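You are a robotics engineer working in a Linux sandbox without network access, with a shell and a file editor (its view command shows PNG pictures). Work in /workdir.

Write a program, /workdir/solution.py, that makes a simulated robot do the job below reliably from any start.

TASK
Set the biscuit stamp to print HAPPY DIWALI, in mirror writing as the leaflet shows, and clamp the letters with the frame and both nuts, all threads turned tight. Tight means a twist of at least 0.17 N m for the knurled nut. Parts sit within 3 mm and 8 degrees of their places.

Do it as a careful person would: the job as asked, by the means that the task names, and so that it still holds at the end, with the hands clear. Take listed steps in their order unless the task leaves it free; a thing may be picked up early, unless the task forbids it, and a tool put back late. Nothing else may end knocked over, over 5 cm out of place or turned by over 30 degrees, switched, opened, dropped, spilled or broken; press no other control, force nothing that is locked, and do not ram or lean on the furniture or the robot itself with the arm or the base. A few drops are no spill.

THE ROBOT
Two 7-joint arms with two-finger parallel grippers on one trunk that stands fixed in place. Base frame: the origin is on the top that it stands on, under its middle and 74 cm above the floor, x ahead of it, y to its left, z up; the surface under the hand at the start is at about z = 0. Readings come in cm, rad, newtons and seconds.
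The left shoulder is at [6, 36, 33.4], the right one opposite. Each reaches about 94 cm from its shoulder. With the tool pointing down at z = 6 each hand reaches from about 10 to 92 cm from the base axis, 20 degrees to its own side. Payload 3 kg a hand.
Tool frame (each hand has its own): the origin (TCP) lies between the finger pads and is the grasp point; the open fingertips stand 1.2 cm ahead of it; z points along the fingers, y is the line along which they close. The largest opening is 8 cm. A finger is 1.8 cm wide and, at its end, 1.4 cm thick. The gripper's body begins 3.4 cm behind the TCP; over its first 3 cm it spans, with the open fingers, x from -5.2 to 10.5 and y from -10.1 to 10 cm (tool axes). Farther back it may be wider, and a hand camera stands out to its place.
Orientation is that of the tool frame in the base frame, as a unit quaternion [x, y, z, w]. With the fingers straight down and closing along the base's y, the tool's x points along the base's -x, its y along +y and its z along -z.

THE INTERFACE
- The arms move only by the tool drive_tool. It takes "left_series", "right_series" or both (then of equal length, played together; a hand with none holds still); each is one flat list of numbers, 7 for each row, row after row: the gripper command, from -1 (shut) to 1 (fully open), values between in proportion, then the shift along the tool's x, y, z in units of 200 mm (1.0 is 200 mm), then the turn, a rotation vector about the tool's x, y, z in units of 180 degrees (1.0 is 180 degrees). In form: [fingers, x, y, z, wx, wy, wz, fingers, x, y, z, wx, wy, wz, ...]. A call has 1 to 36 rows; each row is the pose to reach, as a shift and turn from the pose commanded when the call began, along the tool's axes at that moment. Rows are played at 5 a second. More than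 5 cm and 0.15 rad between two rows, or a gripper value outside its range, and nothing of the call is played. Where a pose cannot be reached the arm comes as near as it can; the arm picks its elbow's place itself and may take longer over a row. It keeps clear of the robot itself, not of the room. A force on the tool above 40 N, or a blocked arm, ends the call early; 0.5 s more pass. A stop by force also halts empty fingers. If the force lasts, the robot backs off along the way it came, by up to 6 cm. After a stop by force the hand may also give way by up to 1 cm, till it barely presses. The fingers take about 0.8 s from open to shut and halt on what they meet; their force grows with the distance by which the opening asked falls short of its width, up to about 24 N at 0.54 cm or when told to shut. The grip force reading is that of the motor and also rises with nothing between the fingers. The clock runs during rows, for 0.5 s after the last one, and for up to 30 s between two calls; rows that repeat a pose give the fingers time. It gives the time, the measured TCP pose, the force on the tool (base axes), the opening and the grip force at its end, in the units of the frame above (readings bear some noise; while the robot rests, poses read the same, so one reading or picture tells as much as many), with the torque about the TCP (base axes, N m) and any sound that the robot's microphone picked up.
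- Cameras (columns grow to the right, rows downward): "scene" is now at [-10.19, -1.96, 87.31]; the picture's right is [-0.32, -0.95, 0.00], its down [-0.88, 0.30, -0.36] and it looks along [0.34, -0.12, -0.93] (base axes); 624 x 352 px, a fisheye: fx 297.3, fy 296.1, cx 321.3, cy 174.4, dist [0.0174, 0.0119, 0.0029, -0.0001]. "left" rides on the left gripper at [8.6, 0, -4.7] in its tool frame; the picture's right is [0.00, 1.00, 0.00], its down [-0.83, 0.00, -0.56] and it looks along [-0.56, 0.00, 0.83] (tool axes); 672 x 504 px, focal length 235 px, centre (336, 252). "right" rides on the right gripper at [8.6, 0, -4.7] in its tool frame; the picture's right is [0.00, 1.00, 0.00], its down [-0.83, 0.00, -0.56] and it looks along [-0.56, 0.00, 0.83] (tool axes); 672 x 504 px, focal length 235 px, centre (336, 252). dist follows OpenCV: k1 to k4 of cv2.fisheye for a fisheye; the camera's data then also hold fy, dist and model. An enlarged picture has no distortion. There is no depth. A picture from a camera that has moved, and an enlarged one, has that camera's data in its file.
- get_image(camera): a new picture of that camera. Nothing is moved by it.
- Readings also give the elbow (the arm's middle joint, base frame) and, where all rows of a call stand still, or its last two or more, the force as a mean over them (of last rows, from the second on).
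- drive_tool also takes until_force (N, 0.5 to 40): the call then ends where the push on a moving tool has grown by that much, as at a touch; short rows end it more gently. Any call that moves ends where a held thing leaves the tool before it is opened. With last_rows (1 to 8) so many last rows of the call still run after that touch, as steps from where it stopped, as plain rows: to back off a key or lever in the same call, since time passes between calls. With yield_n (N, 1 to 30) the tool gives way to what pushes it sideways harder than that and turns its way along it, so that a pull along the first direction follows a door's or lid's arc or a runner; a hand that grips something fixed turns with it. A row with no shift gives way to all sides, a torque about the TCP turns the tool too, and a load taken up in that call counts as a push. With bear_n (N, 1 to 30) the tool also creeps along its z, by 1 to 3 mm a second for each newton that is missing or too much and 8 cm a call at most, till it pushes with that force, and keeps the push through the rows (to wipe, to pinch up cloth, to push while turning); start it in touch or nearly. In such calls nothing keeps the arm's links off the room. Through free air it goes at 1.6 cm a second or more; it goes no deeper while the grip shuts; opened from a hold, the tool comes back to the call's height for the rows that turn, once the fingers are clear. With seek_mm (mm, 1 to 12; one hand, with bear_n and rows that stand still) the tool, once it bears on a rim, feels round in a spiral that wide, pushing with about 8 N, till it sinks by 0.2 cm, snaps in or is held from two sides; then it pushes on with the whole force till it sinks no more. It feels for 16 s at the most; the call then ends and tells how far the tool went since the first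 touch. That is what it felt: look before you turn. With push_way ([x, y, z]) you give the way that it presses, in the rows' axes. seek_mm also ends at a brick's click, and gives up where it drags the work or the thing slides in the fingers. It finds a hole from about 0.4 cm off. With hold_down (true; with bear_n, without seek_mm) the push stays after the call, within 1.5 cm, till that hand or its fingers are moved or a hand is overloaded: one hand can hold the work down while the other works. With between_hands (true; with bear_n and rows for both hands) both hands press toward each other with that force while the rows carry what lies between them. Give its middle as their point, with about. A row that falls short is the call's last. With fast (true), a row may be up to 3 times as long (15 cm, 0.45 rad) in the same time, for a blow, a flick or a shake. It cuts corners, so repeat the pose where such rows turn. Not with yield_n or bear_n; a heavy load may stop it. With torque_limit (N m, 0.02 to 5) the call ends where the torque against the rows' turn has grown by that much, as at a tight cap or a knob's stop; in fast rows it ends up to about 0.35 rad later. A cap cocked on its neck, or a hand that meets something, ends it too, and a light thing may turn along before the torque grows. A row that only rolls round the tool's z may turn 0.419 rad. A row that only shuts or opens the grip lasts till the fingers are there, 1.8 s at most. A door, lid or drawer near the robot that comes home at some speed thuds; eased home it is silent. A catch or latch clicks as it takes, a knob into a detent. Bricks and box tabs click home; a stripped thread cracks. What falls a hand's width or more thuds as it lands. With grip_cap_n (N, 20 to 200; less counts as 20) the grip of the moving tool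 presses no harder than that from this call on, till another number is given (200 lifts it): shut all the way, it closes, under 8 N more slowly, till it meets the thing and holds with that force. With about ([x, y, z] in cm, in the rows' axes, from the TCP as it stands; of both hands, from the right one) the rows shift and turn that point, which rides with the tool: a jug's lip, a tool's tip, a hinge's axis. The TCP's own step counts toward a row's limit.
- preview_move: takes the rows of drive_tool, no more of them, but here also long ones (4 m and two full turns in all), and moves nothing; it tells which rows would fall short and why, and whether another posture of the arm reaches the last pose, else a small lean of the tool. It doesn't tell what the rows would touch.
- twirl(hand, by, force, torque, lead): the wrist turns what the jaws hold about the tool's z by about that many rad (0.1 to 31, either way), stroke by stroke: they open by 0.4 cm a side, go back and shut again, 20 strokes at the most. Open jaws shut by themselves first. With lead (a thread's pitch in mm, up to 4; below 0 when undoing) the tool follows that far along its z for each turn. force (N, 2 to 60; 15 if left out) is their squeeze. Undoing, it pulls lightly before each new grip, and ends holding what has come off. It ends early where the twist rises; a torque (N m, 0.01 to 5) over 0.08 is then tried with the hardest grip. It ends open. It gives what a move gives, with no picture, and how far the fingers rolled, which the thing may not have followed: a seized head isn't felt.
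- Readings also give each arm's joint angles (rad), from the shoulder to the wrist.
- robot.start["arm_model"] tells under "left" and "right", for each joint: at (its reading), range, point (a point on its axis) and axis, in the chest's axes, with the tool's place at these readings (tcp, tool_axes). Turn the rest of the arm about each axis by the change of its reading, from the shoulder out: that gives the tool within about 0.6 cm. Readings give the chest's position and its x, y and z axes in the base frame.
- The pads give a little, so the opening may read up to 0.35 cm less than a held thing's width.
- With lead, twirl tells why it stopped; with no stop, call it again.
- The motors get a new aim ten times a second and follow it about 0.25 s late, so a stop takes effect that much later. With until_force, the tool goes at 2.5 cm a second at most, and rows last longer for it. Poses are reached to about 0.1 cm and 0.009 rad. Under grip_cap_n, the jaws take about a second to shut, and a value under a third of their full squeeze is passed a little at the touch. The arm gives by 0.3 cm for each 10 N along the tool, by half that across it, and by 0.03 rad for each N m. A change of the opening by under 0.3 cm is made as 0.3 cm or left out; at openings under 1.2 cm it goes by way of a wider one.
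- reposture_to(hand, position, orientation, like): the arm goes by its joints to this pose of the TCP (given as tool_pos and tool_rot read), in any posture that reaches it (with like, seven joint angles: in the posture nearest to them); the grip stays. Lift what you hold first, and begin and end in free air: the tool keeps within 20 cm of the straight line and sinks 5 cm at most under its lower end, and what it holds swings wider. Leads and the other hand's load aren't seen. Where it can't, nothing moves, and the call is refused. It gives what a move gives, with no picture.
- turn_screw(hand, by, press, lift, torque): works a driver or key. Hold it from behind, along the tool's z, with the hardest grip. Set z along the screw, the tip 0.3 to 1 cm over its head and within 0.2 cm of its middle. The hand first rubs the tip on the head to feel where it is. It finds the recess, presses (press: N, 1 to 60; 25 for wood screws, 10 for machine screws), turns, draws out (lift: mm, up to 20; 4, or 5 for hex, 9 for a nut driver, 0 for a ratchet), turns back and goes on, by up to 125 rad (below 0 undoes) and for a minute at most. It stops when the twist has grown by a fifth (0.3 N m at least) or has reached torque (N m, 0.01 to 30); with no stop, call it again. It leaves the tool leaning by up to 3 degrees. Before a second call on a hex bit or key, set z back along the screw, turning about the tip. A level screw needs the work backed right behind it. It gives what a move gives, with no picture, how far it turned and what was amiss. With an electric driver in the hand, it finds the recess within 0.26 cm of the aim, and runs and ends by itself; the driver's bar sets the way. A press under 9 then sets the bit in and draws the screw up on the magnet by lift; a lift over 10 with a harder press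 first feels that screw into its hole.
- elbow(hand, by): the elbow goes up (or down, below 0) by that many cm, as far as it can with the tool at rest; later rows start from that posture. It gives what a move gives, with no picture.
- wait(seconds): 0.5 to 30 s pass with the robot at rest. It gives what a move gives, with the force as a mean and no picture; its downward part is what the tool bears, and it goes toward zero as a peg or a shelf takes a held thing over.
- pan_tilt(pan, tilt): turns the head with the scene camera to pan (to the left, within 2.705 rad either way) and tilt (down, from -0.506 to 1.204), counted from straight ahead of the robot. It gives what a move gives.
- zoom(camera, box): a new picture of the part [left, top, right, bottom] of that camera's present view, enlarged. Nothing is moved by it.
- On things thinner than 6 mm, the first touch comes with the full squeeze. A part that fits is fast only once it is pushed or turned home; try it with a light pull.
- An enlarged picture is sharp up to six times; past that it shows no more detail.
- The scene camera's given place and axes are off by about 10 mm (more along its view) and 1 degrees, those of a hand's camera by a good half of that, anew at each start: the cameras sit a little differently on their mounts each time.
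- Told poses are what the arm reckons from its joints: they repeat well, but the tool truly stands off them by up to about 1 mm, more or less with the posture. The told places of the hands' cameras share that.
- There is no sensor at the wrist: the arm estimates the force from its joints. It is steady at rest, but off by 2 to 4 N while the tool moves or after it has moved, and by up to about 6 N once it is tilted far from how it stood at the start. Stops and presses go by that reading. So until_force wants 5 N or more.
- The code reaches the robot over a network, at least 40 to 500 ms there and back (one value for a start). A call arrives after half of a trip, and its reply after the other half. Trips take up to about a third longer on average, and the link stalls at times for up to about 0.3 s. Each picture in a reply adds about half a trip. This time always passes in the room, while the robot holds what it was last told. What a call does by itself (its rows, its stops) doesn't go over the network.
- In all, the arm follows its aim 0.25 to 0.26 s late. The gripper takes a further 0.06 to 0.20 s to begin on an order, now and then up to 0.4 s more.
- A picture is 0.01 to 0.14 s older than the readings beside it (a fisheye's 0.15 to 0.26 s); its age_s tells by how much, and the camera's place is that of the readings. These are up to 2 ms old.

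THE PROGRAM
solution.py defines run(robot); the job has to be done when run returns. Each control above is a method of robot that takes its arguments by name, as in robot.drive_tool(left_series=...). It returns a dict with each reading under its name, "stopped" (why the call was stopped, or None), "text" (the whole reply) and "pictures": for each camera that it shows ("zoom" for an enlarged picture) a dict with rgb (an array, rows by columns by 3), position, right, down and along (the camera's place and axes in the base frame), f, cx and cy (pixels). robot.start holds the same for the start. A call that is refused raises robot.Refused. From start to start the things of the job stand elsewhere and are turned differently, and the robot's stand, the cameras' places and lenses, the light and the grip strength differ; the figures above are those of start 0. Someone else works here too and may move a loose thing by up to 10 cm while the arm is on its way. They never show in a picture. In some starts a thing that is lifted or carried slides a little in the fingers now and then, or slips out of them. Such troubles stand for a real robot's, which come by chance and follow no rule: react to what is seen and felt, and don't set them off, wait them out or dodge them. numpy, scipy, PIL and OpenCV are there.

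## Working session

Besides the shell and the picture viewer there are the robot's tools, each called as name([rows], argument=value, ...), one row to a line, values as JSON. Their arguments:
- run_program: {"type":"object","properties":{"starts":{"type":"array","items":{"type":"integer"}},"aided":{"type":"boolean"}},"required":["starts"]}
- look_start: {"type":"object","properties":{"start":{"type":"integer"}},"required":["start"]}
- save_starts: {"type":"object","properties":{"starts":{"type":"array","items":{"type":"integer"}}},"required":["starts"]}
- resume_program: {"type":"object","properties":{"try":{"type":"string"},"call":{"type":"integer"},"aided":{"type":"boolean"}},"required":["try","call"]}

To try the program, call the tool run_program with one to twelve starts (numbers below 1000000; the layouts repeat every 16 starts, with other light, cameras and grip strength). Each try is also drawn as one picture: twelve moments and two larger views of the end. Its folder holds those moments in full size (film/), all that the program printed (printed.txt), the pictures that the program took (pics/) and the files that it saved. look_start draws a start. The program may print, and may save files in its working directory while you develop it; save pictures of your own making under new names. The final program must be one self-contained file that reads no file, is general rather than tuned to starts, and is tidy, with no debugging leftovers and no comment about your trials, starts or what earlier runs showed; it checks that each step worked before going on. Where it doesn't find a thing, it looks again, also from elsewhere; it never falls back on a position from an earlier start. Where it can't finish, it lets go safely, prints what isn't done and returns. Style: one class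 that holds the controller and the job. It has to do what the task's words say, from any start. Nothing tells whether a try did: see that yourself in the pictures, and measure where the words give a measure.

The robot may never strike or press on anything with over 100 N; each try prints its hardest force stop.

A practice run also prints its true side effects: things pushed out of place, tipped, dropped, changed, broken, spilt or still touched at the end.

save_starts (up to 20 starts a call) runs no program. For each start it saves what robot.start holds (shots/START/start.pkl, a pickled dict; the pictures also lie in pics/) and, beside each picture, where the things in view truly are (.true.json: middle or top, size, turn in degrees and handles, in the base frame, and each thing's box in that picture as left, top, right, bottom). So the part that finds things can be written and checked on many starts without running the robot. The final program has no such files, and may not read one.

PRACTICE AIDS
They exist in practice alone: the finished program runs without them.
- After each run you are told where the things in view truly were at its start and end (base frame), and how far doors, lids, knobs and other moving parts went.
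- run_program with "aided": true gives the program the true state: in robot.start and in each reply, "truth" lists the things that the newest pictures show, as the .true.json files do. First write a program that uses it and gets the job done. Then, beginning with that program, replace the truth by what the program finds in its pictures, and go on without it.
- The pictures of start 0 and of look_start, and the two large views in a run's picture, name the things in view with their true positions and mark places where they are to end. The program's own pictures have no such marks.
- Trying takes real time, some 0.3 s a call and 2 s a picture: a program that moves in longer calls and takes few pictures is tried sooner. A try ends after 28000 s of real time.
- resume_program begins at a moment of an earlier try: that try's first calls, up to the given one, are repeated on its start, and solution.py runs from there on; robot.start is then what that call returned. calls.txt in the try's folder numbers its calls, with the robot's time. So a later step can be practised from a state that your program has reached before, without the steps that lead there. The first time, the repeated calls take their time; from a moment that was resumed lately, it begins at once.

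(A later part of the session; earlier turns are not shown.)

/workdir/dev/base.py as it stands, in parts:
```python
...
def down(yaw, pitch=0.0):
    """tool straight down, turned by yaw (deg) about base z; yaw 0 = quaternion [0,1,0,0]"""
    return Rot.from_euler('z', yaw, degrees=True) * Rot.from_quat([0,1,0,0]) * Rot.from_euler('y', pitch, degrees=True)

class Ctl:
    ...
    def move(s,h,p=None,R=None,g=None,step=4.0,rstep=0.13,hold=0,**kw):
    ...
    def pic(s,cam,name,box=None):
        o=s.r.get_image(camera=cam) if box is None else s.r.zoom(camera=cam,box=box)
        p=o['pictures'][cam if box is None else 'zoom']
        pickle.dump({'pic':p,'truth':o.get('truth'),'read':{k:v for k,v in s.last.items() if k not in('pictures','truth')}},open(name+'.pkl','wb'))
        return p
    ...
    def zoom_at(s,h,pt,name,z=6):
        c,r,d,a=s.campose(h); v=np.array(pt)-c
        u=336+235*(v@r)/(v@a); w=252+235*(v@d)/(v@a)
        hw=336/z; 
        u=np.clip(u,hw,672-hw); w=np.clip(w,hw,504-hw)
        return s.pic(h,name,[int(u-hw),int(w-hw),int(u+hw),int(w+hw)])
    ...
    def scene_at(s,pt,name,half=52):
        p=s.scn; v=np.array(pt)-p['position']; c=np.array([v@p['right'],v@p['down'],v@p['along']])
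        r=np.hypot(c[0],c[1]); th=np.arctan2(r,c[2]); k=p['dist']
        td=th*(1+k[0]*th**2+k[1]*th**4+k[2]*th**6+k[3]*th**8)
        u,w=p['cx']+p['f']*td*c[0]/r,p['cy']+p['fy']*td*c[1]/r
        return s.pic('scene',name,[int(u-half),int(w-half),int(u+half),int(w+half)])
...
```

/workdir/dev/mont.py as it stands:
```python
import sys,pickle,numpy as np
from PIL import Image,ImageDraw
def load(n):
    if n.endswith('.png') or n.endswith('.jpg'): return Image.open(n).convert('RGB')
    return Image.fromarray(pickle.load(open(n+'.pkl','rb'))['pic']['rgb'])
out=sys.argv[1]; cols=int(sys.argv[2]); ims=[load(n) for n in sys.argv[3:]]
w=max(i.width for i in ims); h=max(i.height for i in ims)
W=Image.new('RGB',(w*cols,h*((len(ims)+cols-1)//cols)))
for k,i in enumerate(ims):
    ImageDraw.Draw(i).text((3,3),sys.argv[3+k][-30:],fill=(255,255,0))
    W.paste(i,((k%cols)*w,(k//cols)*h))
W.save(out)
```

```bash
cd /workdir; for f in dev/base.py solution.py; do python3 - $f <<'E'
import sys
s=open(sys.argv[1]).read()
s=s.replace("""        u=np.clip(u,hw,672-hw); w=np.clip(w,hw,504-hw)
        return s.pic(h,name,[int(u-hw),int(w-hw),int(u+hw),int(w+hw)])""","""        hh=hw*.75; u=np.clip(u,hw,672-hw); w=np.clip(w,hh,504-hh)
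        return s.pic(h,name,[int(u-hw),int(w-hh),int(u+hw),int(w+hh)])""")
open(sys.argv[1],'w').write(s)
E
done
```

```text
(no output)
```

run_program(starts=[2])

```text
start 2: the program ran to its end; ended at 49 s after 35 calls; force stops 0; side effects: none; picture: runs/005_start2/film.png
truly, at the start (base frame, cm): stamp block middle [38.8, 4.1, 1.9], turned -83.0 degrees; letter h tile middle [38.8, 32.9, 1.6], turned -90.0 degrees; letter a tile middle [47.3, 26.7, 1.6], turned -26.0 degrees; letter p tile middle [49.0, 14.8, 1.2], turned 173.0 degrees; letter p tile middle [9.6, 19.8, 1.2], turned -71.0 degrees; letter d tile middle [33.0, 43.0, 1.2], turned 168.0 degrees; letter i tile middle [28.0, 6.4, 1.2], turned -117.0 degrees; letter a tile middle [38.8, 27.7, 1.6], turned -90.0 degrees; letter l tile middle [40.1, -31.3, 1.2], turned -6.0 degrees; letter i tile middle [29.4, 14.7, 1.2], turned 93.0 degrees; teal frame middle [44.8, -18.8, 2.3], turned -90.0 degrees; knurled nut middle [28.7, 0.3, 0.5], turned 0.0 degrees; knurled nut middle [29.6, -10.3, 0.9], turned 57.0 degrees; stamp leaflet middle [63.3, 8.2, 13.3], turned -90.0 degrees; letter e tile middle [45.0, 32.9, 1.6], turned -90.0 degrees; letter tray middle [38.8, 27.7, 0.7], turned -90.0 degrees
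truly, at the end (base frame, cm): stamp block middle [38.8, 4.1, 1.9], turned -83.0 degrees; letter h tile middle [38.8, 32.9, 1.6], turned -90.0 degrees; letter a tile middle [47.3, 26.7, 1.6], turned -26.0 degrees; letter p tile middle [49.0, 14.8, 1.2], turned 173.0 degrees; letter p tile middle [9.6, 19.8, 1.2], turned -71.0 degrees; letter d tile middle [33.0, 43.0, 1.2], turned 168.0 degrees; letter i tile middle [28.0, 6.4, 1.2], turned -117.0 degrees; letter w tile middle [25.3, -26.9, 1.2], turned -73.0 degrees; letter a tile middle [38.8, 27.7, 1.6], turned -90.0 degrees; letter i tile middle [29.4, 14.7, 1.2], turned 93.0 degrees; teal frame middle [44.8, -18.8, 2.3], turned -90.0 degrees; knurled nut middle [28.7, 0.3, 0.5], turned 0.0 degrees; knurled nut middle [29.6, -10.3, 0.9], turned 57.0 degrees; frame tray middle [38.8, -18.8, 0.8], turned -90.0 degrees; stamp leaflet middle [63.3, 8.2, 13.3], turned -90.0 degrees; letter tray middle [38.8, 27.7, 0.7], turned -90.0 degrees
left -> [45. 40. 35.] at [45.02 39.99 35.05] rot err 0.0028 F [-0.3, -0.4, -1.5] w 8.0 stop None pics [] t 2.1
right -> [ 45. -20.  30.] at [ 44.97 -19.96  29.99] rot err 0.0028 F [0.7, -0.3, -0.3] w 8.0 stop None pics [] t 3.7
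right hand would fall short: row 2 (row 2: joint 2, 4 at its end (1 is at the shoulder); short by 21.9 cm and 0.0 rad; no clear posture reaches the last pose from here) ['stopped', 'text', 'right hand would fall short', 'pictures']
right -> [ 46.  -18.8  14. ] at [ 46.   -18.75  14.01] rot err 0.0052 F [-0.8, -0.1, 0.6] w 8.0 stop None pics [] t 5.6
right -> [ 44.8 -18.8   6. ] at [ 44.8  -18.8    6.01] rot err 0.0072 F [1.1, -0.3, 1.6] w 8.0 stop None pics [] t 7.0
right -> [ 42. -15.   8.] at [ 42.01 -14.99   7.96] rot err 0.0057 F [-0.1, -1.4, -0.3] w 8.0 stop None pics [] t 8.5
right -> [ 42. -15.   8.] at [ 42.02 -15.02   7.97] rot err 0.0089 F [0.3, -0.6, 1.8] w 8.0 stop None pics [] t 11.8
right -> [ 29.6 -10.3   8. ] at [ 29.63 -10.34   8.01] rot err 0.002 F [0.9, -0.4, 1.1] w 8.0 stop None pics [] t 15.1
right -> [ 29.6 -10.3   3.5] at [ 29.64 -10.25   3.46] rot err 0.0028 F [-0.8, -0.1, 0.9] w 8.0 stop None pics [] t 16.1
right -> [ 36.  -10.3   6. ] at [ 35.96 -10.25   6.06] rot err 0.0026 F [-0.9, -0.4, 1.4] w 8.0 stop None pics [] t 17.3
right -> [ 38.  -10.3  25. ] at [ 37.93 -10.26  25.04] rot err 0.0045 F [-0.3, -0.1, -0.1] w 8.0 stop None pics [] t 19.1
repo right [35.  0. 30.] at [35.03, 0.03, 30.01] [1.011, -0.218, -0.459, 2.773, 2.021, 1.21, -0.199] t 22.5 None
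repo right [35.  0. 30.] at [35.01, 0.04, 29.99] [0.661, -0.199, -0.108, 2.78, 2.047, 1.271, -1.745] t 25.8 None
repo right [36.  0. 20.] at [36.01, -0.02, 20.05] [0.314, 0.166, 0.185, 2.697, 2.044, 1.408, 0.237] t 29.6 None
right -> [36.  0. 20.] at [ 3.600e+01 -2.000e-02  2.005e+01] rot err 0.0028 F [0.3, -1.2, -0.8] w 2.35 stop None pics [] t 32.0
left -> [36. 22. 35.] at [36.03 21.93 34.96] rot err 0.0045 F [1.1, 0.3, 0.3] w 8.0 stop None pics [] t 33.8
left -> [36. 14. 30.] at [36.05 14.01 30.01] rot err 0.0065 F [0.9, 0.8, -0.7] w 8.0 stop None pics [] t 37.0
left -> [36. 14. 30.] at [36.04 14.05 30.  ] rot err 0.0035 F [0.9, -0.5, -0.5] w 8.0 stop None pics [] t 42.6
left -> [36. 11. 30.] at [36.05 11.02 29.99] rot err 0.0072 F [-0.2, -0.1, -0.3] w 8.0 stop None pics [] t 48.3
left -> [36.  8. 28.] at [36.02  7.94 28.02] rot err 0.0047 F [-1.1, -1.3, -0.4] w 8.0 stop None pics [] t 49.1
```

```bash
cd /workdir/runs/005_start2; python3 ../../dev/mont.py /tmp/a.png 3 f0 f1 f2 f3 f4 n0; python3 ../../dev/mont.py /tmp/b.png 3 h0 h0z h1 h1z l0 l1
```

```text
(no output)
```

View /tmp/a.png

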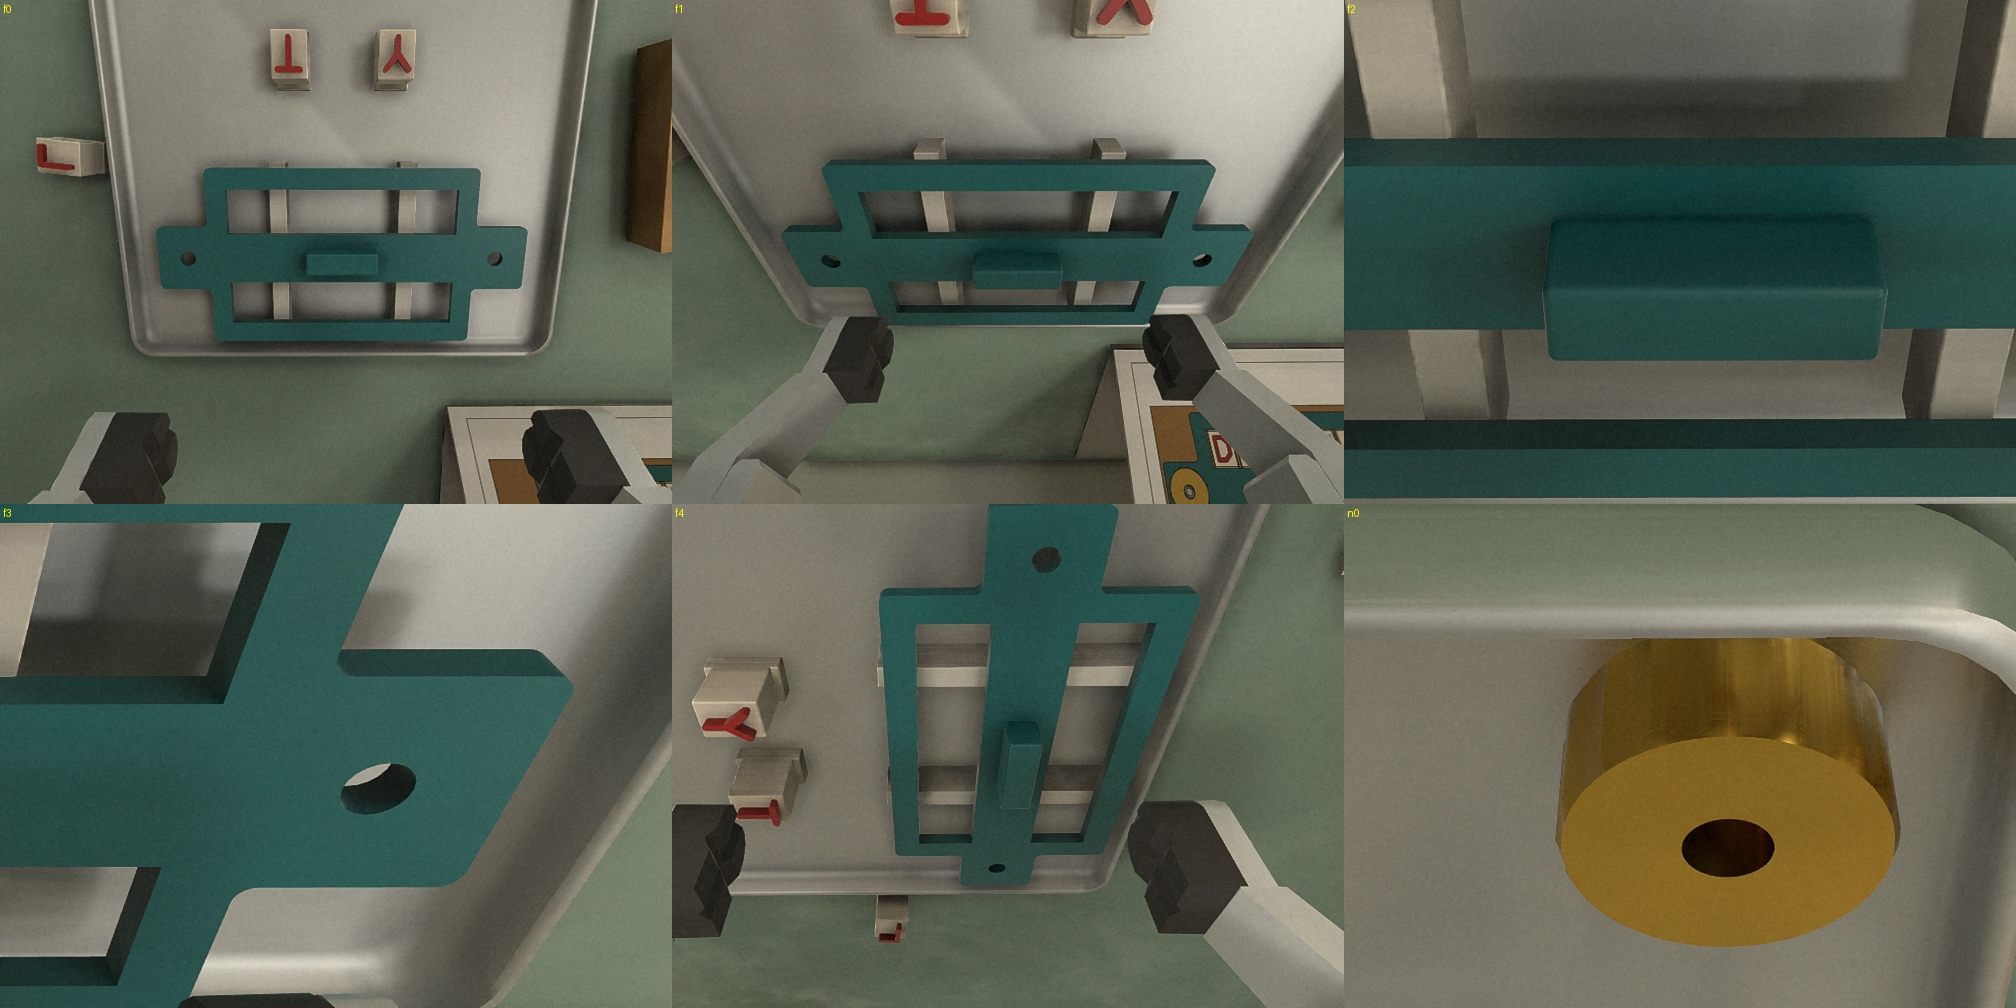

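View /tmp/b.png

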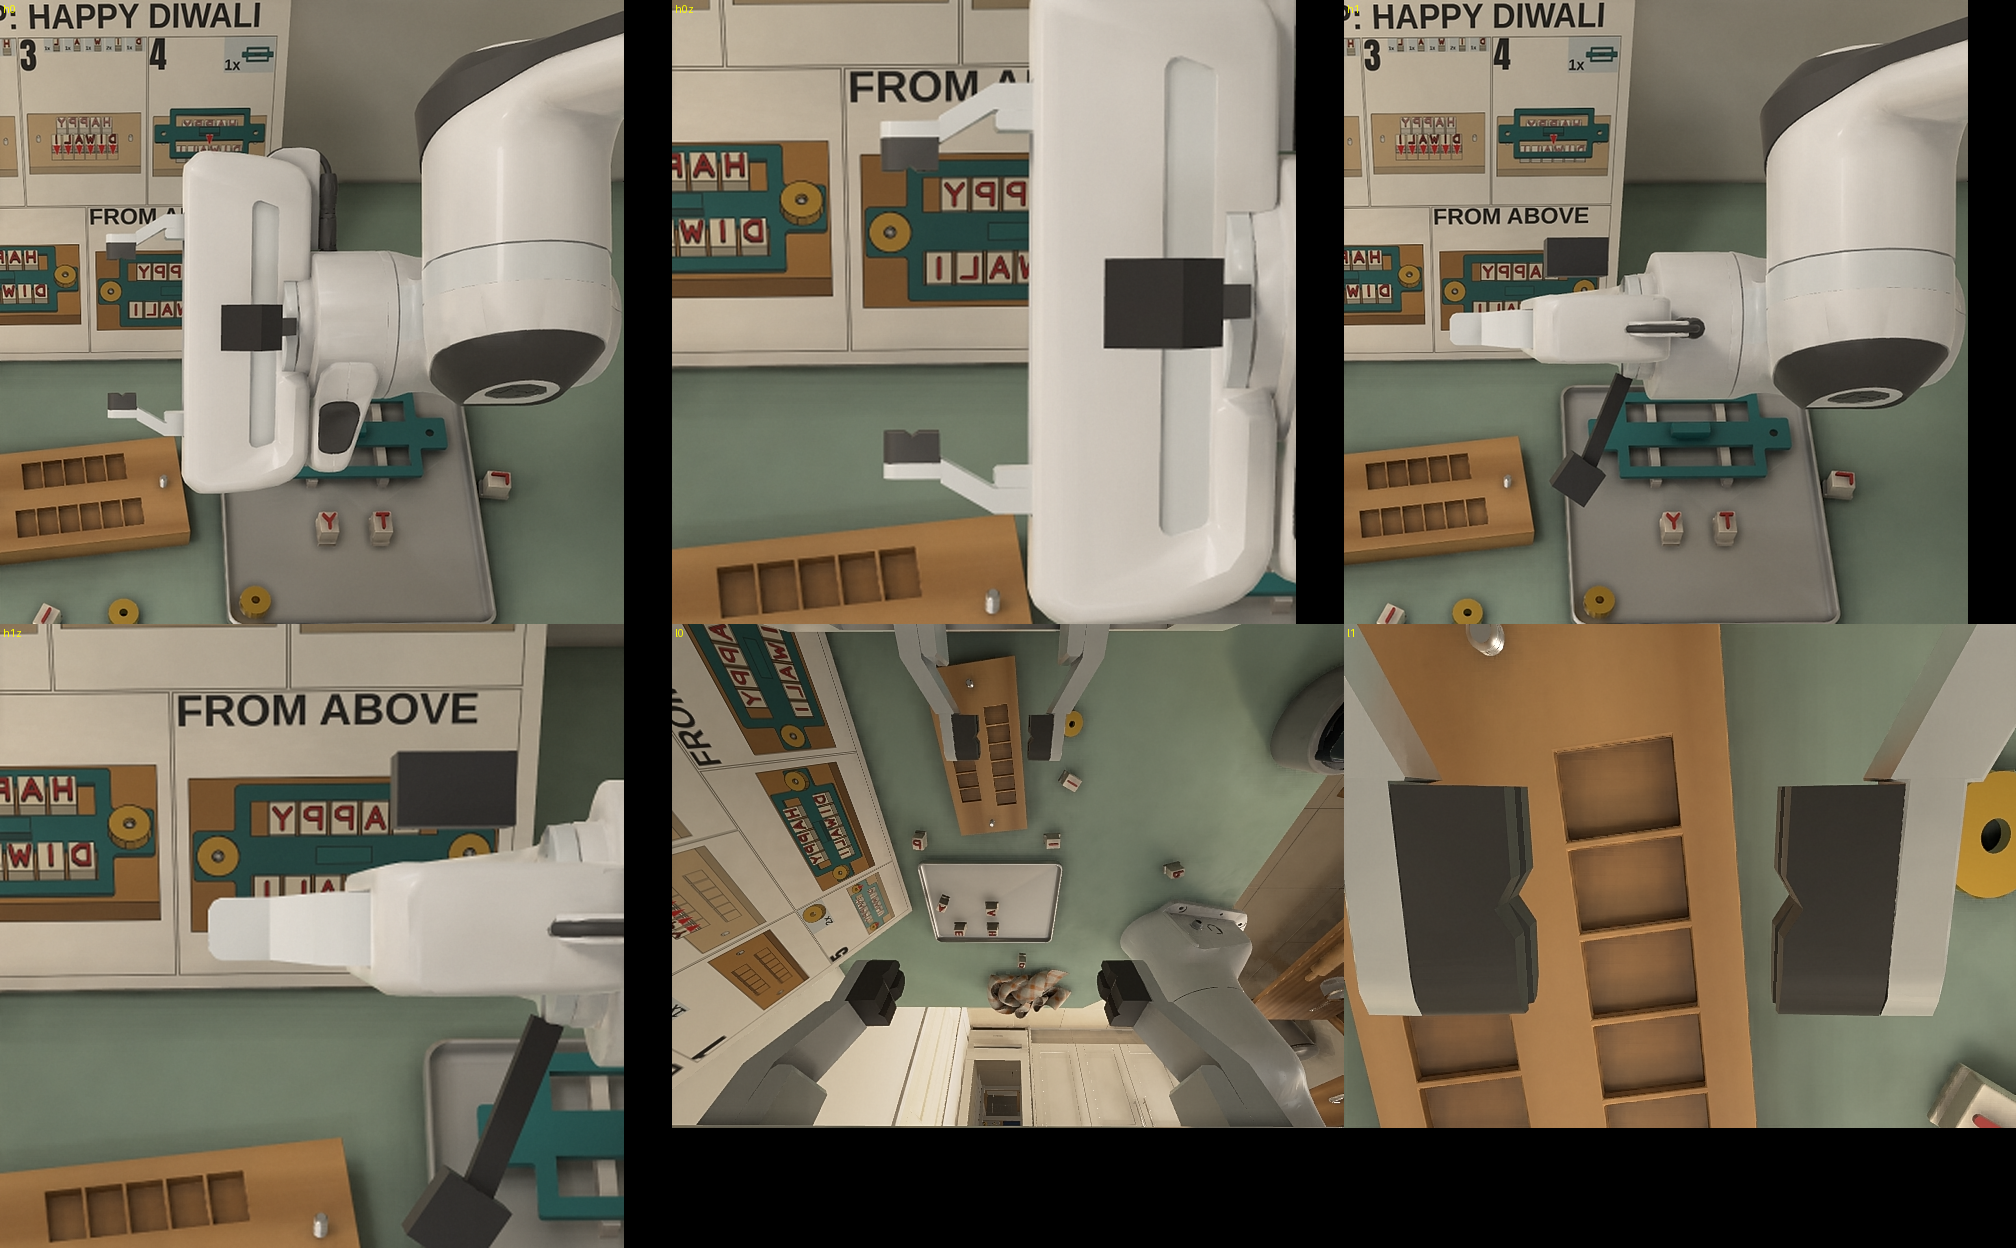

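```bash
cd /workdir; cat dev/base.py > solution.py; cat >> solution.py <<'E'
def run(robot):
    c=Ctl(robot)
    import builtins; pr=builtins.print
    builtins.print=lambda *a,**k: open('log.txt','a').write(' '.join(map(str,a))+'\n')
    robot.pan_tilt(pan=0,tilt=1.0)
    for h,sg in(('left',1),('right',-1)):
        p=c.cmd[h][0].copy(); p[2]=38
        c.move(h,p); c.move(h,[45,36*sg,38])
    c.scn=c.pic('scene','s')
    for i,x in enumerate((18,48)):
        for j,y in enumerate((39,13,-13,-39)):
            c.scene_at([x,y,0],f's{i}{j}',half=54)
    o=robot.zoom(camera='scene',box=[250,150,400,300])
    B=[t for t in o['truth'] if t['name']=='stamp block'][0]['centre']
    for h,sg in(('left',1),('right',-1)):
        for k,(yaw,z,back) in enumerate(((90*sg,9,2),(0,9,0),(-90*sg,9,2))):
            R=down(yaw); x=R.apply([1,0,0])
            c.move(h,np.array([B[0],B[1],z])-x*back,R,step=4.5,rstep=0.14)
            c.zoom_at(h,[B[0],B[1],2.2],f'{h}{k}',z=1.6)
        c.move(h,[B[0],B[1]+sg*10,20],down(0))
        c.move(h,[45,36*sg,38],down(0))
E
```

```text
(no output)
```

run_program(starts=[0,1,2,3,4,5,6,7], aided=true)

```text
start 0: the program ran to its end; ended at 44 s after 31 calls; force stops 0; side effects: none; picture: runs/006_start0/film.png
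truly, at the start (base frame, cm): stamp block middle [38.3, -1.8, 1.9], turned -90.0 degrees; letter h tile middle [37.4, 29.3, 1.6], turned -90.0 degrees; letter a tile middle [49.2, 2.1, 1.2], turned -8.0 degrees; letter p tile middle [30.5, 22.1, 1.6], turned -21.0 degrees; letter y tile middle [36.0, -21.6, 1.6], turned -90.0 degrees; letter d tile middle [26.2, -4.2, 1.2], turned 49.0 degrees; letter i tile middle [47.0, 28.2, 1.6], turned 136.0 degrees; letter a tile middle [37.4, 24.1, 1.6], turned -90.0 degrees; letter l tile middle [25.0, -38.0, 1.2], turned -32.0 degrees; letter i tile middle [48.3, 7.8, 1.2], turned 30.0 degrees; teal frame middle [23.9, -27.5, 1.7], turned -1.0 degrees; knurled nut middle [44.1, -29.2, 0.9], turned -140.0 degrees; letter e tile middle [43.6, 29.3, 1.6], turned -90.0 degrees; stamp leaflet middle [62.1, -1.2, 13.3], turned -89.0 degrees; letter tray middle [37.4, 24.1, 0.7], turned -90.0 degrees; frame tray middle [38.8, -23.8, 0.8], turned -90.0 degrees
truly, at the end (base frame, cm): stamp block middle [38.3, -1.8, 1.9], turned -90.0 degrees; letter h tile middle [37.4, 29.3, 1.6], turned -90.0 degrees; letter a tile middle [49.2, 2.1, 1.2], turned -8.0 degrees; letter p tile middle [30.5, 22.1, 1.6], turned -21.0 degrees; letter p tile middle [25.6, 11.0, 1.2], turned 112.0 degrees; letter y tile middle [36.0, -21.6, 1.6], turned -90.0 degrees; letter d tile middle [26.2, -4.2, 1.2], turned 49.0 degrees; letter i tile middle [47.0, 28.2, 1.6], turned 136.0 degrees; letter w tile middle [23.0, -15.3, 1.2], turned 172.0 degrees; letter a tile middle [37.4, 24.1, 1.6], turned -90.0 degrees; letter l tile middle [25.0, -38.0, 1.2], turned -32.0 degrees; letter i tile middle [48.3, 7.8, 1.2], turned 30.0 degrees; teal frame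 middle [23.9, -27.5, 1.7], turned -1.0 degrees; knurled nut middle [44.1, -29.2, 0.9], turned -140.0 degrees; knurled nut middle [35.0, -30.1, 0.9], turned -152.0 degrees; letter e tile middle [43.6, 29.3, 1.6], turned -90.0 degrees

start 1: the program ran to its end; ended at 51 s after 31 calls; force stops 0; side effects: none; picture: runs/006_start1/film.png
truly, at the start (base frame, cm): stamp block middle [36.0, -6.3, 1.9], turned -91.0 degrees; letter a tile middle [54.0, 24.8, 1.2], turned 178.0 degrees; letter p tile middle [13.7, 7.7, 1.2], turned -137.0 degrees; letter y tile middle [36.0, -26.6, 1.6], turned -90.0 degrees; letter i tile middle [45.7, 3.9, 1.2], turned 48.0 degrees; letter w tile middle [48.0, -1.4, 1.2], turned 162.0 degrees; letter l tile middle [26.2, -10.4, 1.2], turned -8.0 degrees; letter i tile middle [40.6, 13.8, 1.6], turned 158.0 degrees; teal frame middle [24.8, -36.7, 1.7], turned 70.0 degrees; knurled nut middle [36.1, -34.9, 0.9], turned 95.0 degrees; knurled nut middle [23.6, -18.6, 0.5], turned -8.0 degrees; stamp leaflet middle [61.9, -4.9, 13.3], turned -88.0 degrees; frame tray middle [38.8, -28.8, 0.8], turned -90.0 degrees; letter t tile middle [36.0, -31.0, 1.6], turned -90.0 degrees; letter tray middle [38.5, 18.2, 0.7], turned -90.0 degrees
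truly, at the end (base frame, cm): stamp block middle [36.0, -6.3, 1.9], turned -91.0 degrees; letter a tile middle [54.0, 24.8, 1.2], turned 178.0 degrees; letter p tile middle [25.5, 10.2, 1.2], turned 117.0 degrees; letter p tile middle [13.7, 7.7, 1.2], turned -137.0 degrees; letter y tile middle [36.0, -26.6, 1.6], turned -90.0 degrees; letter d tile middle [20.5, 3.2, 1.2], turned 6.0 degrees; letter i tile middle [45.7, 3.9, 1.2], turned 48.0 degrees; letter w tile middle [48.0, -1.4, 1.2], turned 162.0 degrees; letter l tile middle [26.2, -10.4, 1.2], turned -8.0 degrees; letter i tile middle [40.6, 13.8, 1.6], turned 158.0 degrees; teal frame middle [24.8, -36.7, 1.7], turned 70.0 degrees; knurled nut middle [36.1, -34.9, 0.9], turned 95.0 degrees; knurled nut middle [23.6, -18.6, 0.5], turned -8.0 degrees; letter t tile middle [36.0, -31.0, 1.6], turned -90.0 degrees; frame tray middle [38.8, -28.8, 0.8], turned -90.0 degrees; napkin middle [31.5, 44.3, 2.0], its own corners [[32.4, 45.7, 0.1], [21.8, 38.7, 0.3], [21.5, 48.3, 0.8], [31.9, 41.8, 5.4]], 19% lying open

start 2: the program ran to its end; ended at 41 s after 31 calls; force stops 0; side effects: none; picture: runs/006_start2/film.png
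truly, at the start (base frame, cm): stamp block middle [38.8, 4.1, 1.9], turned -83.0 degrees; letter h tile middle [38.8, 32.9, 1.6], turned -90.0 degrees; letter a tile middle [47.3, 26.7, 1.6], turned -26.0 degrees; letter p tile middle [49.0, 14.8, 1.2], turned 173.0 degrees; letter p tile middle [9.6, 19.8, 1.2], turned -71.0 degrees; letter d tile middle [33.0, 43.0, 1.2], turned 168.0 degrees; letter i tile middle [28.0, 6.4, 1.2], turned -117.0 degrees; letter a tile middle [38.8, 27.7, 1.6], turned -90.0 degrees; letter l tile middle [40.1, -31.3, 1.2], turned -6.0 degrees; letter i tile middle [29.4, 14.7, 1.2], turned 93.0 degrees; teal frame middle [44.8, -18.8, 2.3], turned -90.0 degrees; knurled nut middle [28.7, 0.3, 0.5], turned 0.0 degrees; knurled nut middle [29.6, -10.3, 0.9], turned 57.0 degrees; stamp leaflet middle [63.3, 8.2, 13.3], turned -90.0 degrees; letter e tile middle [45.0, 32.9, 1.6], turned -90.0 degrees; letter tray middle [38.8, 27.7, 0.7], turned -90.0 degrees
truly, at the end (base frame, cm): stamp block middle [38.8, 4.1, 1.9], turned -83.0 degrees; letter h tile middle [38.8, 32.9, 1.6], turned -90.0 degrees; letter a tile middle [47.3, 26.7, 1.6], turned -26.0 degrees; letter p tile middle [49.0, 14.8, 1.2], turned 173.0 degrees; letter p tile middle [9.6, 19.8, 1.2], turned -71.0 degrees; letter y tile middle [36.0, -16.6, 1.6], turned -90.0 degrees; letter d tile middle [33.0, 43.0, 1.2], turned 168.0 degrees; letter i tile middle [28.0, 6.4, 1.2], turned -117.0 degrees; letter w tile middle [25.3, -26.9, 1.2], turned -73.0 degrees; letter a tile middle [38.8, 27.7, 1.6], turned -90.0 degrees; letter l tile middle [40.1, -31.3, 1.2], turned -6.0 degrees; letter i tile middle [29.4, 14.7, 1.2], turned 93.0 degrees; teal frame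 middle [44.8, -18.8, 2.3], turned -90.0 degrees; knurled nut middle [28.7, 0.3, 0.5], turned 0.0 degrees; knurled nut middle [29.6, -10.3, 0.9], turned 57.0 degrees; letter t tile middle [36.0, -21.0, 1.6], turned -90.0 degrees

start 3: the program ran to its end; ended at 51 s after 31 calls; force stops 0; side effects: none; picture: runs/006_start3/film.png
truly, at the start (base frame, cm): stamp block middle [36.8, -4.8, 1.9], turned -90.0 degrees; letter h tile middle [38.8, 22.9, 1.6], turned -90.0 degrees; letter a tile middle [45.5, 31.3, 1.2], turned 132.0 degrees; letter p tile middle [23.9, 15.1, 1.2], turned 58.0 degrees; letter p tile middle [20.6, 6.3, 1.2], turned -53.0 degrees; letter y tile middle [36.0, -26.6, 1.6], turned -90.0 degrees; letter d tile middle [48.8, -14.6, 1.2], turned 36.0 degrees; letter i tile middle [46.3, 2.3, 1.2], turned -127.0 degrees; letter w tile middle [41.3, -37.7, 1.6], turned -5.0 degrees; letter a tile middle [38.8, 17.7, 1.6], turned -90.0 degrees; letter l tile middle [20.5, 1.4, 1.2], turned -131.0 degrees; letter i tile middle [26.5, -5.0, 1.2], turned -101.0 degrees; teal frame middle [24.7, -19.6, 1.5], turned 90.0 degrees; knurled nut middle [22.0, -37.3, 0.5], turned 168.0 degrees; knurled nut middle [48.7, -34.2, 0.9], turned -122.0 degrees; letter e tile middle [45.0, 22.9, 1.6], turned -90.0 degrees
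truly, at the end (base frame, cm): stamp block middle [36.8, -4.8, 1.9], turned -90.0 degrees; letter h tile middle [38.8, 22.9, 1.6], turned -90.0 degrees; letter a tile middle [45.5, 31.3, 1.2], turned 132.0 degrees; letter p tile middle [23.9, 15.1, 1.2], turned 58.0 degrees; letter p tile middle [20.6, 6.3, 1.2], turned -53.0 degrees; letter y tile middle [36.0, -26.6, 1.6], turned -90.0 degrees; letter d tile middle [48.8, -14.6, 1.2], turned 36.0 degrees; letter i tile middle [46.3, 2.3, 1.2], turned -127.0 degrees; letter w tile middle [41.3, -37.7, 1.6], turned -5.0 degrees; letter a tile middle [38.8, 17.7, 1.6], turned -90.0 degrees; letter l tile middle [20.5, 1.4, 1.2], turned -131.0 degrees; letter i tile middle [26.5, -5.0, 1.2], turned -101.0 degrees; teal frame middle [24.7, -19.6, 1.5], turned 90.0 degrees; knurled nut middle [22.0, -37.3, 0.5], turned 168.0 degrees; knurled nut middle [48.7, -34.2, 0.9], turned -122.0 degrees; letter t tile middle [36.0, -31.0, 1.6], turned -90.0 degrees

start 4: the program ran to its end; ended at 43 s after 31 calls; force stops 0; side effects: none; picture: runs/006_start4/film.png
truly, at the start (base frame, cm): stamp block middle [35.7, 6.3, 1.9], turned -83.0 degrees; letter h tile middle [38.8, 32.9, 1.6], turned -90.0 degrees; letter a tile middle [19.8, 9.0, 1.2], turned -40.0 degrees; letter p tile middle [45.7, 41.6, 1.2], turned 119.0 degrees; letter d tile middle [48.7, 13.8, 1.2], turned 115.0 degrees; letter w tile middle [20.5, -19.5, 1.2], turned -160.0 degrees; letter a tile middle [38.8, 27.7, 1.6], turned -90.0 degrees; letter l tile middle [48.1, 8.6, 1.2], turned -96.0 degrees; letter i tile middle [22.4, 27.0, 1.2], turned 4.0 degrees; teal frame middle [52.1, -25.4, 1.9], turned 160.0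 degrees; knurled nut middle [51.7, -19.4, 0.5], turned 98.0 degrees; knurled nut middle [46.9, -1.2, 0.5], turned -61.0 degrees; stamp leaflet middle [62.5, 7.2, 13.3], turned -91.0 degrees; letter e tile middle [45.0, 32.9, 1.6], turned -90.0 degrees; letter tray middle [38.8, 27.7, 0.7], turned -90.0 degrees; frame tray middle [38.8, -18.8, 0.8], turned -90.0 degrees
truly, at the end (base frame, cm): stamp block middle [35.7, 6.3, 1.9], turned -83.0 degrees; letter h tile middle [38.8, 32.9, 1.6], turned -90.0 degrees; letter a tile middle [19.8, 9.0, 1.2], turned -40.0 degrees; letter p tile middle [23.9, 17.4, 1.2], turned 163.0 degrees; letter p tile middle [45.7, 41.6, 1.2], turned 119.0 degrees; letter y tile middle [36.0, -16.6, 1.6], turned -90.0 degrees; letter d tile middle [48.7, 13.8, 1.2], turned 115.0 degrees; letter i tile middle [20.4, 34.5, 1.2], turned 124.0 degrees; letter w tile middle [20.5, -19.5, 1.2], turned -160.0 degrees; letter a tile middle [38.8, 27.7, 1.6], turned -90.0 degrees; letter l tile middle [48.1, 8.6, 1.2], turned -96.0 degrees; letter i tile middle [22.4, 27.0, 1.2], turned 4.0 degrees; teal frame middle [52.1, -25.4, 1.9], turned 160.0 degrees; knurled nut middle [51.7, -19.4, 0.5], turned 98.0 degrees; knurled nut middle [46.9, -1.2, 0.5], turned -61.0 degrees; letter e tile middle [45.0, 32.9, 1.6], turned -90.0 degrees

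start 5: the program ran to its end; ended at 42 s after 31 calls; force stops 0; side effects: none; picture: runs/006_start5/film.png
truly, at the start (base frame, cm): stamp block middle [38.5, -0.6, 1.9], turned -87.0 degrees; letter p tile middle [41.7, 39.5, 1.2], turned -9.0 degrees; letter d tile middle [48.7, 5.2, 1.2], turned -34.0 degrees; letter l tile middle [46.2, -43.1, 1.2], turned 40.0 degrees; teal frame middle [26.9, -36.7, 1.8], turned 86.0 degrees; knurled nut middle [43.0, -16.3, 0.9], turned -36.0 degrees; knurled nut middle [18.1, -15.0, 0.5], turned 70.0 degrees; stamp leaflet middle [62.4, -0.5, 13.3], turned -92.0 degrees; letter e tile middle [44.8, 25.6, 1.6], turned -93.0 degrees; frame tray middle [38.8, -23.8, 0.8], turned -90.0 degrees; letter tray middle [38.3, 20.8, 0.7], turned -93.0 degrees; letter t tile middle [36.0, -26.0, 1.6], turned -90.0 degrees; napkin middle [31.5, 49.3, 2.0], its own corners [[32.4, 50.7, 0.1], [21.8, 43.7, 0.3], [21.5, 53.3, 0.8], [31.9, 46.8, 5.4]], 19% lying open
truly, at the end (base frame, cm): stamp block middle [38.5, -0.6, 1.9], turned -87.0 degrees; letter a tile middle [27.0, 6.0, 1.2], turned -104.0 degrees; letter p tile middle [28.8, 24.9, 1.6], turned -20.0 degrees; letter y tile middle [36.0, -21.6, 1.6], turned -90.0 degrees; letter d tile middle [48.7, 5.2, 1.2], turned -34.0 degrees; letter i tile middle [23.7, 15.5, 1.2], turned -146.0 degrees; letter w tile middle [26.5, -5.6, 1.2], turned -34.0 degrees; letter a tile middle [38.3, 20.8, 1.6], turned -93.0 degrees; letter l tile middle [46.2, -43.1, 1.2], turned 40.0 degrees; letter i tile middle [26.8, -1.3, 1.2], turned 75.0 degrees; teal frame middle [26.9, -36.7, 1.8], turned 86.0 degrees; knurled nut middle [43.0, -16.3, 0.9], turned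 -36.0 degrees; knurled nut middle [18.1, -15.0, 0.5], turned 70.0 degrees; letter e tile middle [44.8, 25.6, 1.6], turned -93.0 degrees; letter t tile middle [36.0, -26.0, 1.6], turned -90.0 degrees; frame tray middle [38.8, -23.8, 0.8], turned -90.0 degrees

start 6: the program ran to its end; ended at 43 s after 31 calls; force stops 0; side effects: none; picture: runs/006_start6/film.png
truly, at the start (base frame, cm): stamp block middle [36.8, 5.2, 1.9], turned -90.0 degrees; letter h tile middle [40.0, 34.1, 1.6], turned -89.0 degrees; letter p tile middle [45.6, 12.2, 1.2], turned 60.0 degrees; letter y tile middle [36.0, -16.6, 1.6], turned -90.0 degrees; letter d tile middle [36.2, 35.6, 1.6], turned 169.0 degrees; letter a tile middle [40.1, 28.9, 1.6], turned -89.0 degrees; teal frame middle [32.6, -33.5, 1.7], turned -70.0 degrees; knurled nut middle [47.8, -13.7, 0.9], turned -145.0 degrees; stamp leaflet middle [63.3, 4.2, 13.3], turned -91.0 degrees; letter e tile middle [46.2, 34.2, 1.6], turned -89.0 degrees; letter tray middle [40.1, 28.9, 0.7], turned -89.0 degrees; frame tray middle [38.8, -18.8, 0.8], turned -90.0 degrees; letter t tile middle [36.0, -21.0, 1.6], turned -90.0 degrees; napkin middle [31.5, 54.3, 2.0], its own corners [[32.4, 55.7, 0.1], [21.8, 48.7, 0.3], [21.5, 58.3, 0.8], [31.9, 51.8, 5.4]], 19% lying open
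truly, at the end (base frame, cm): stamp block middle [36.8, 5.2, 1.9], turned -90.0 degrees; letter h tile middle [40.0, 34.1, 1.6], turned -89.0 degrees; letter a tile middle [18.0, 22.0, 1.2], turned 177.0 degrees; letter p tile middle [45.6, 12.2, 1.2], turned 60.0 degrees; letter p tile middle [24.5, 17.9, 1.2], turned 159.0 degrees; letter y tile middle [36.0, -16.6, 1.6], turned -90.0 degrees; letter d tile middle [36.2, 35.6, 1.6], turned 169.0 degrees; letter i tile middle [27.5, 12.7, 1.2], turned 42.0 degrees; letter a tile middle [40.1, 28.9, 1.6], turned -89.0 degrees; letter l tile middle [25.0, -0.5, 1.2], turned 148.0 degrees; teal frame middle [32.6, -33.5, 1.7], turned -70.0 degrees; knurled nut middle [27.1, 4.7, 0.5], turned -19.0 degrees; knurled nut middle [47.8, -13.7, 0.9], turned -145.0 degrees; letter t tile middle [36.0, -21.0, 1.6], turned -90.0 degrees; frame tray middle [38.8, -18.8, 0.8], turned -90.0 degrees; stamp leaflet middle [63.3, 4.2, 13.3], turned -91.0 degrees

start 7: the program ran to its end; ended at 48 s after 31 calls; force stops 0; side effects: none; picture: runs/006_start7/film.png
truly, at the start (base frame, cm): stamp block middle [33.7, 5.7, 1.9], turned -81.0 degrees; letter h tile middle [33.8, 32.9, 1.6], turned -90.0 degrees; letter a tile middle [22.9, 13.2, 1.2], turned 153.0 degrees; letter p tile middle [53.8, 29.7, 1.2], turned -81.0 degrees; letter p tile middle [30.8, 45.1, 1.2], turned 24.0 degrees; letter i tile middle [28.2, 39.0, 1.2], turned 123.0 degrees; letter w tile middle [7.0, -6.9, 1.2], turned 142.0 degrees; letter a tile middle [33.8, 27.7, 1.6], turned -90.0 degrees; letter i tile middle [15.5, 17.5, 1.2], turned 127.0 degrees; teal frame middle [39.8, -18.8, 2.3], turned -90.0 degrees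; knurled nut middle [17.4, 10.0, 0.5], turned 43.0 degrees; knurled nut middle [47.4, -32.3, 0.5], turned -14.0 degrees; stamp leaflet middle [57.1, 3.6, 13.3], turned -87.0 degrees; letter e tile middle [40.0, 32.9, 1.6], turned -90.0 degrees; frame tray middle [33.8, -18.8, 0.8], turned -90.0 degrees; letter tray middle [33.8, 27.7, 0.7], turned -90.0 degrees
truly, at the end (base frame, cm): stamp block middle [33.7, 5.7, 1.9], turned -81.0 degrees; letter a tile middle [22.9, 13.2, 1.2], turned 153.0 degrees; letter p tile middle [53.8, 29.7, 1.2], turned -81.0 degrees; letter p tile middle [30.8, 45.1, 1.2], turned 24.0 degrees; letter y tile middle [31.0, -16.6, 1.6], turned -90.0 degrees; letter d tile middle [20.1, -4.9, 1.2], turned -87.0 degrees; letter i tile middle [28.2, 39.0, 1.2], turned 123.0 degrees; letter w tile middle [7.0, -6.9, 1.2], turned 142.0 degrees; letter a tile middle [33.8, 27.7, 1.6], turned -90.0 degrees; letter l tile middle [24.7, -0.7, 1.2], turned -46.0 degrees; letter i tile middle [15.5, 17.5, 1.2], turned 127.0 degrees; teal frame middle [39.8, -18.8, 2.3], turned -90.0 degrees; knurled nut middle [17.4, 10.0, 0.5], turned 43.0 degrees; knurled nut middle [47.4, -32.3, 0.5], turned -14.0 degrees; letter e tile middle [40.0, 32.9, 1.6], turned -90.0 degrees; letter tray middle [33.8, 27.7, 0.7], turned -90.0 degrees
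```

```bash
ls /workdir/runs
```

```text
002_start0
003_start0
004_start2
005_start2
006_start0
006_start1
006_start2
006_start3
006_start4
006_start5
006_start6
006_start7
```

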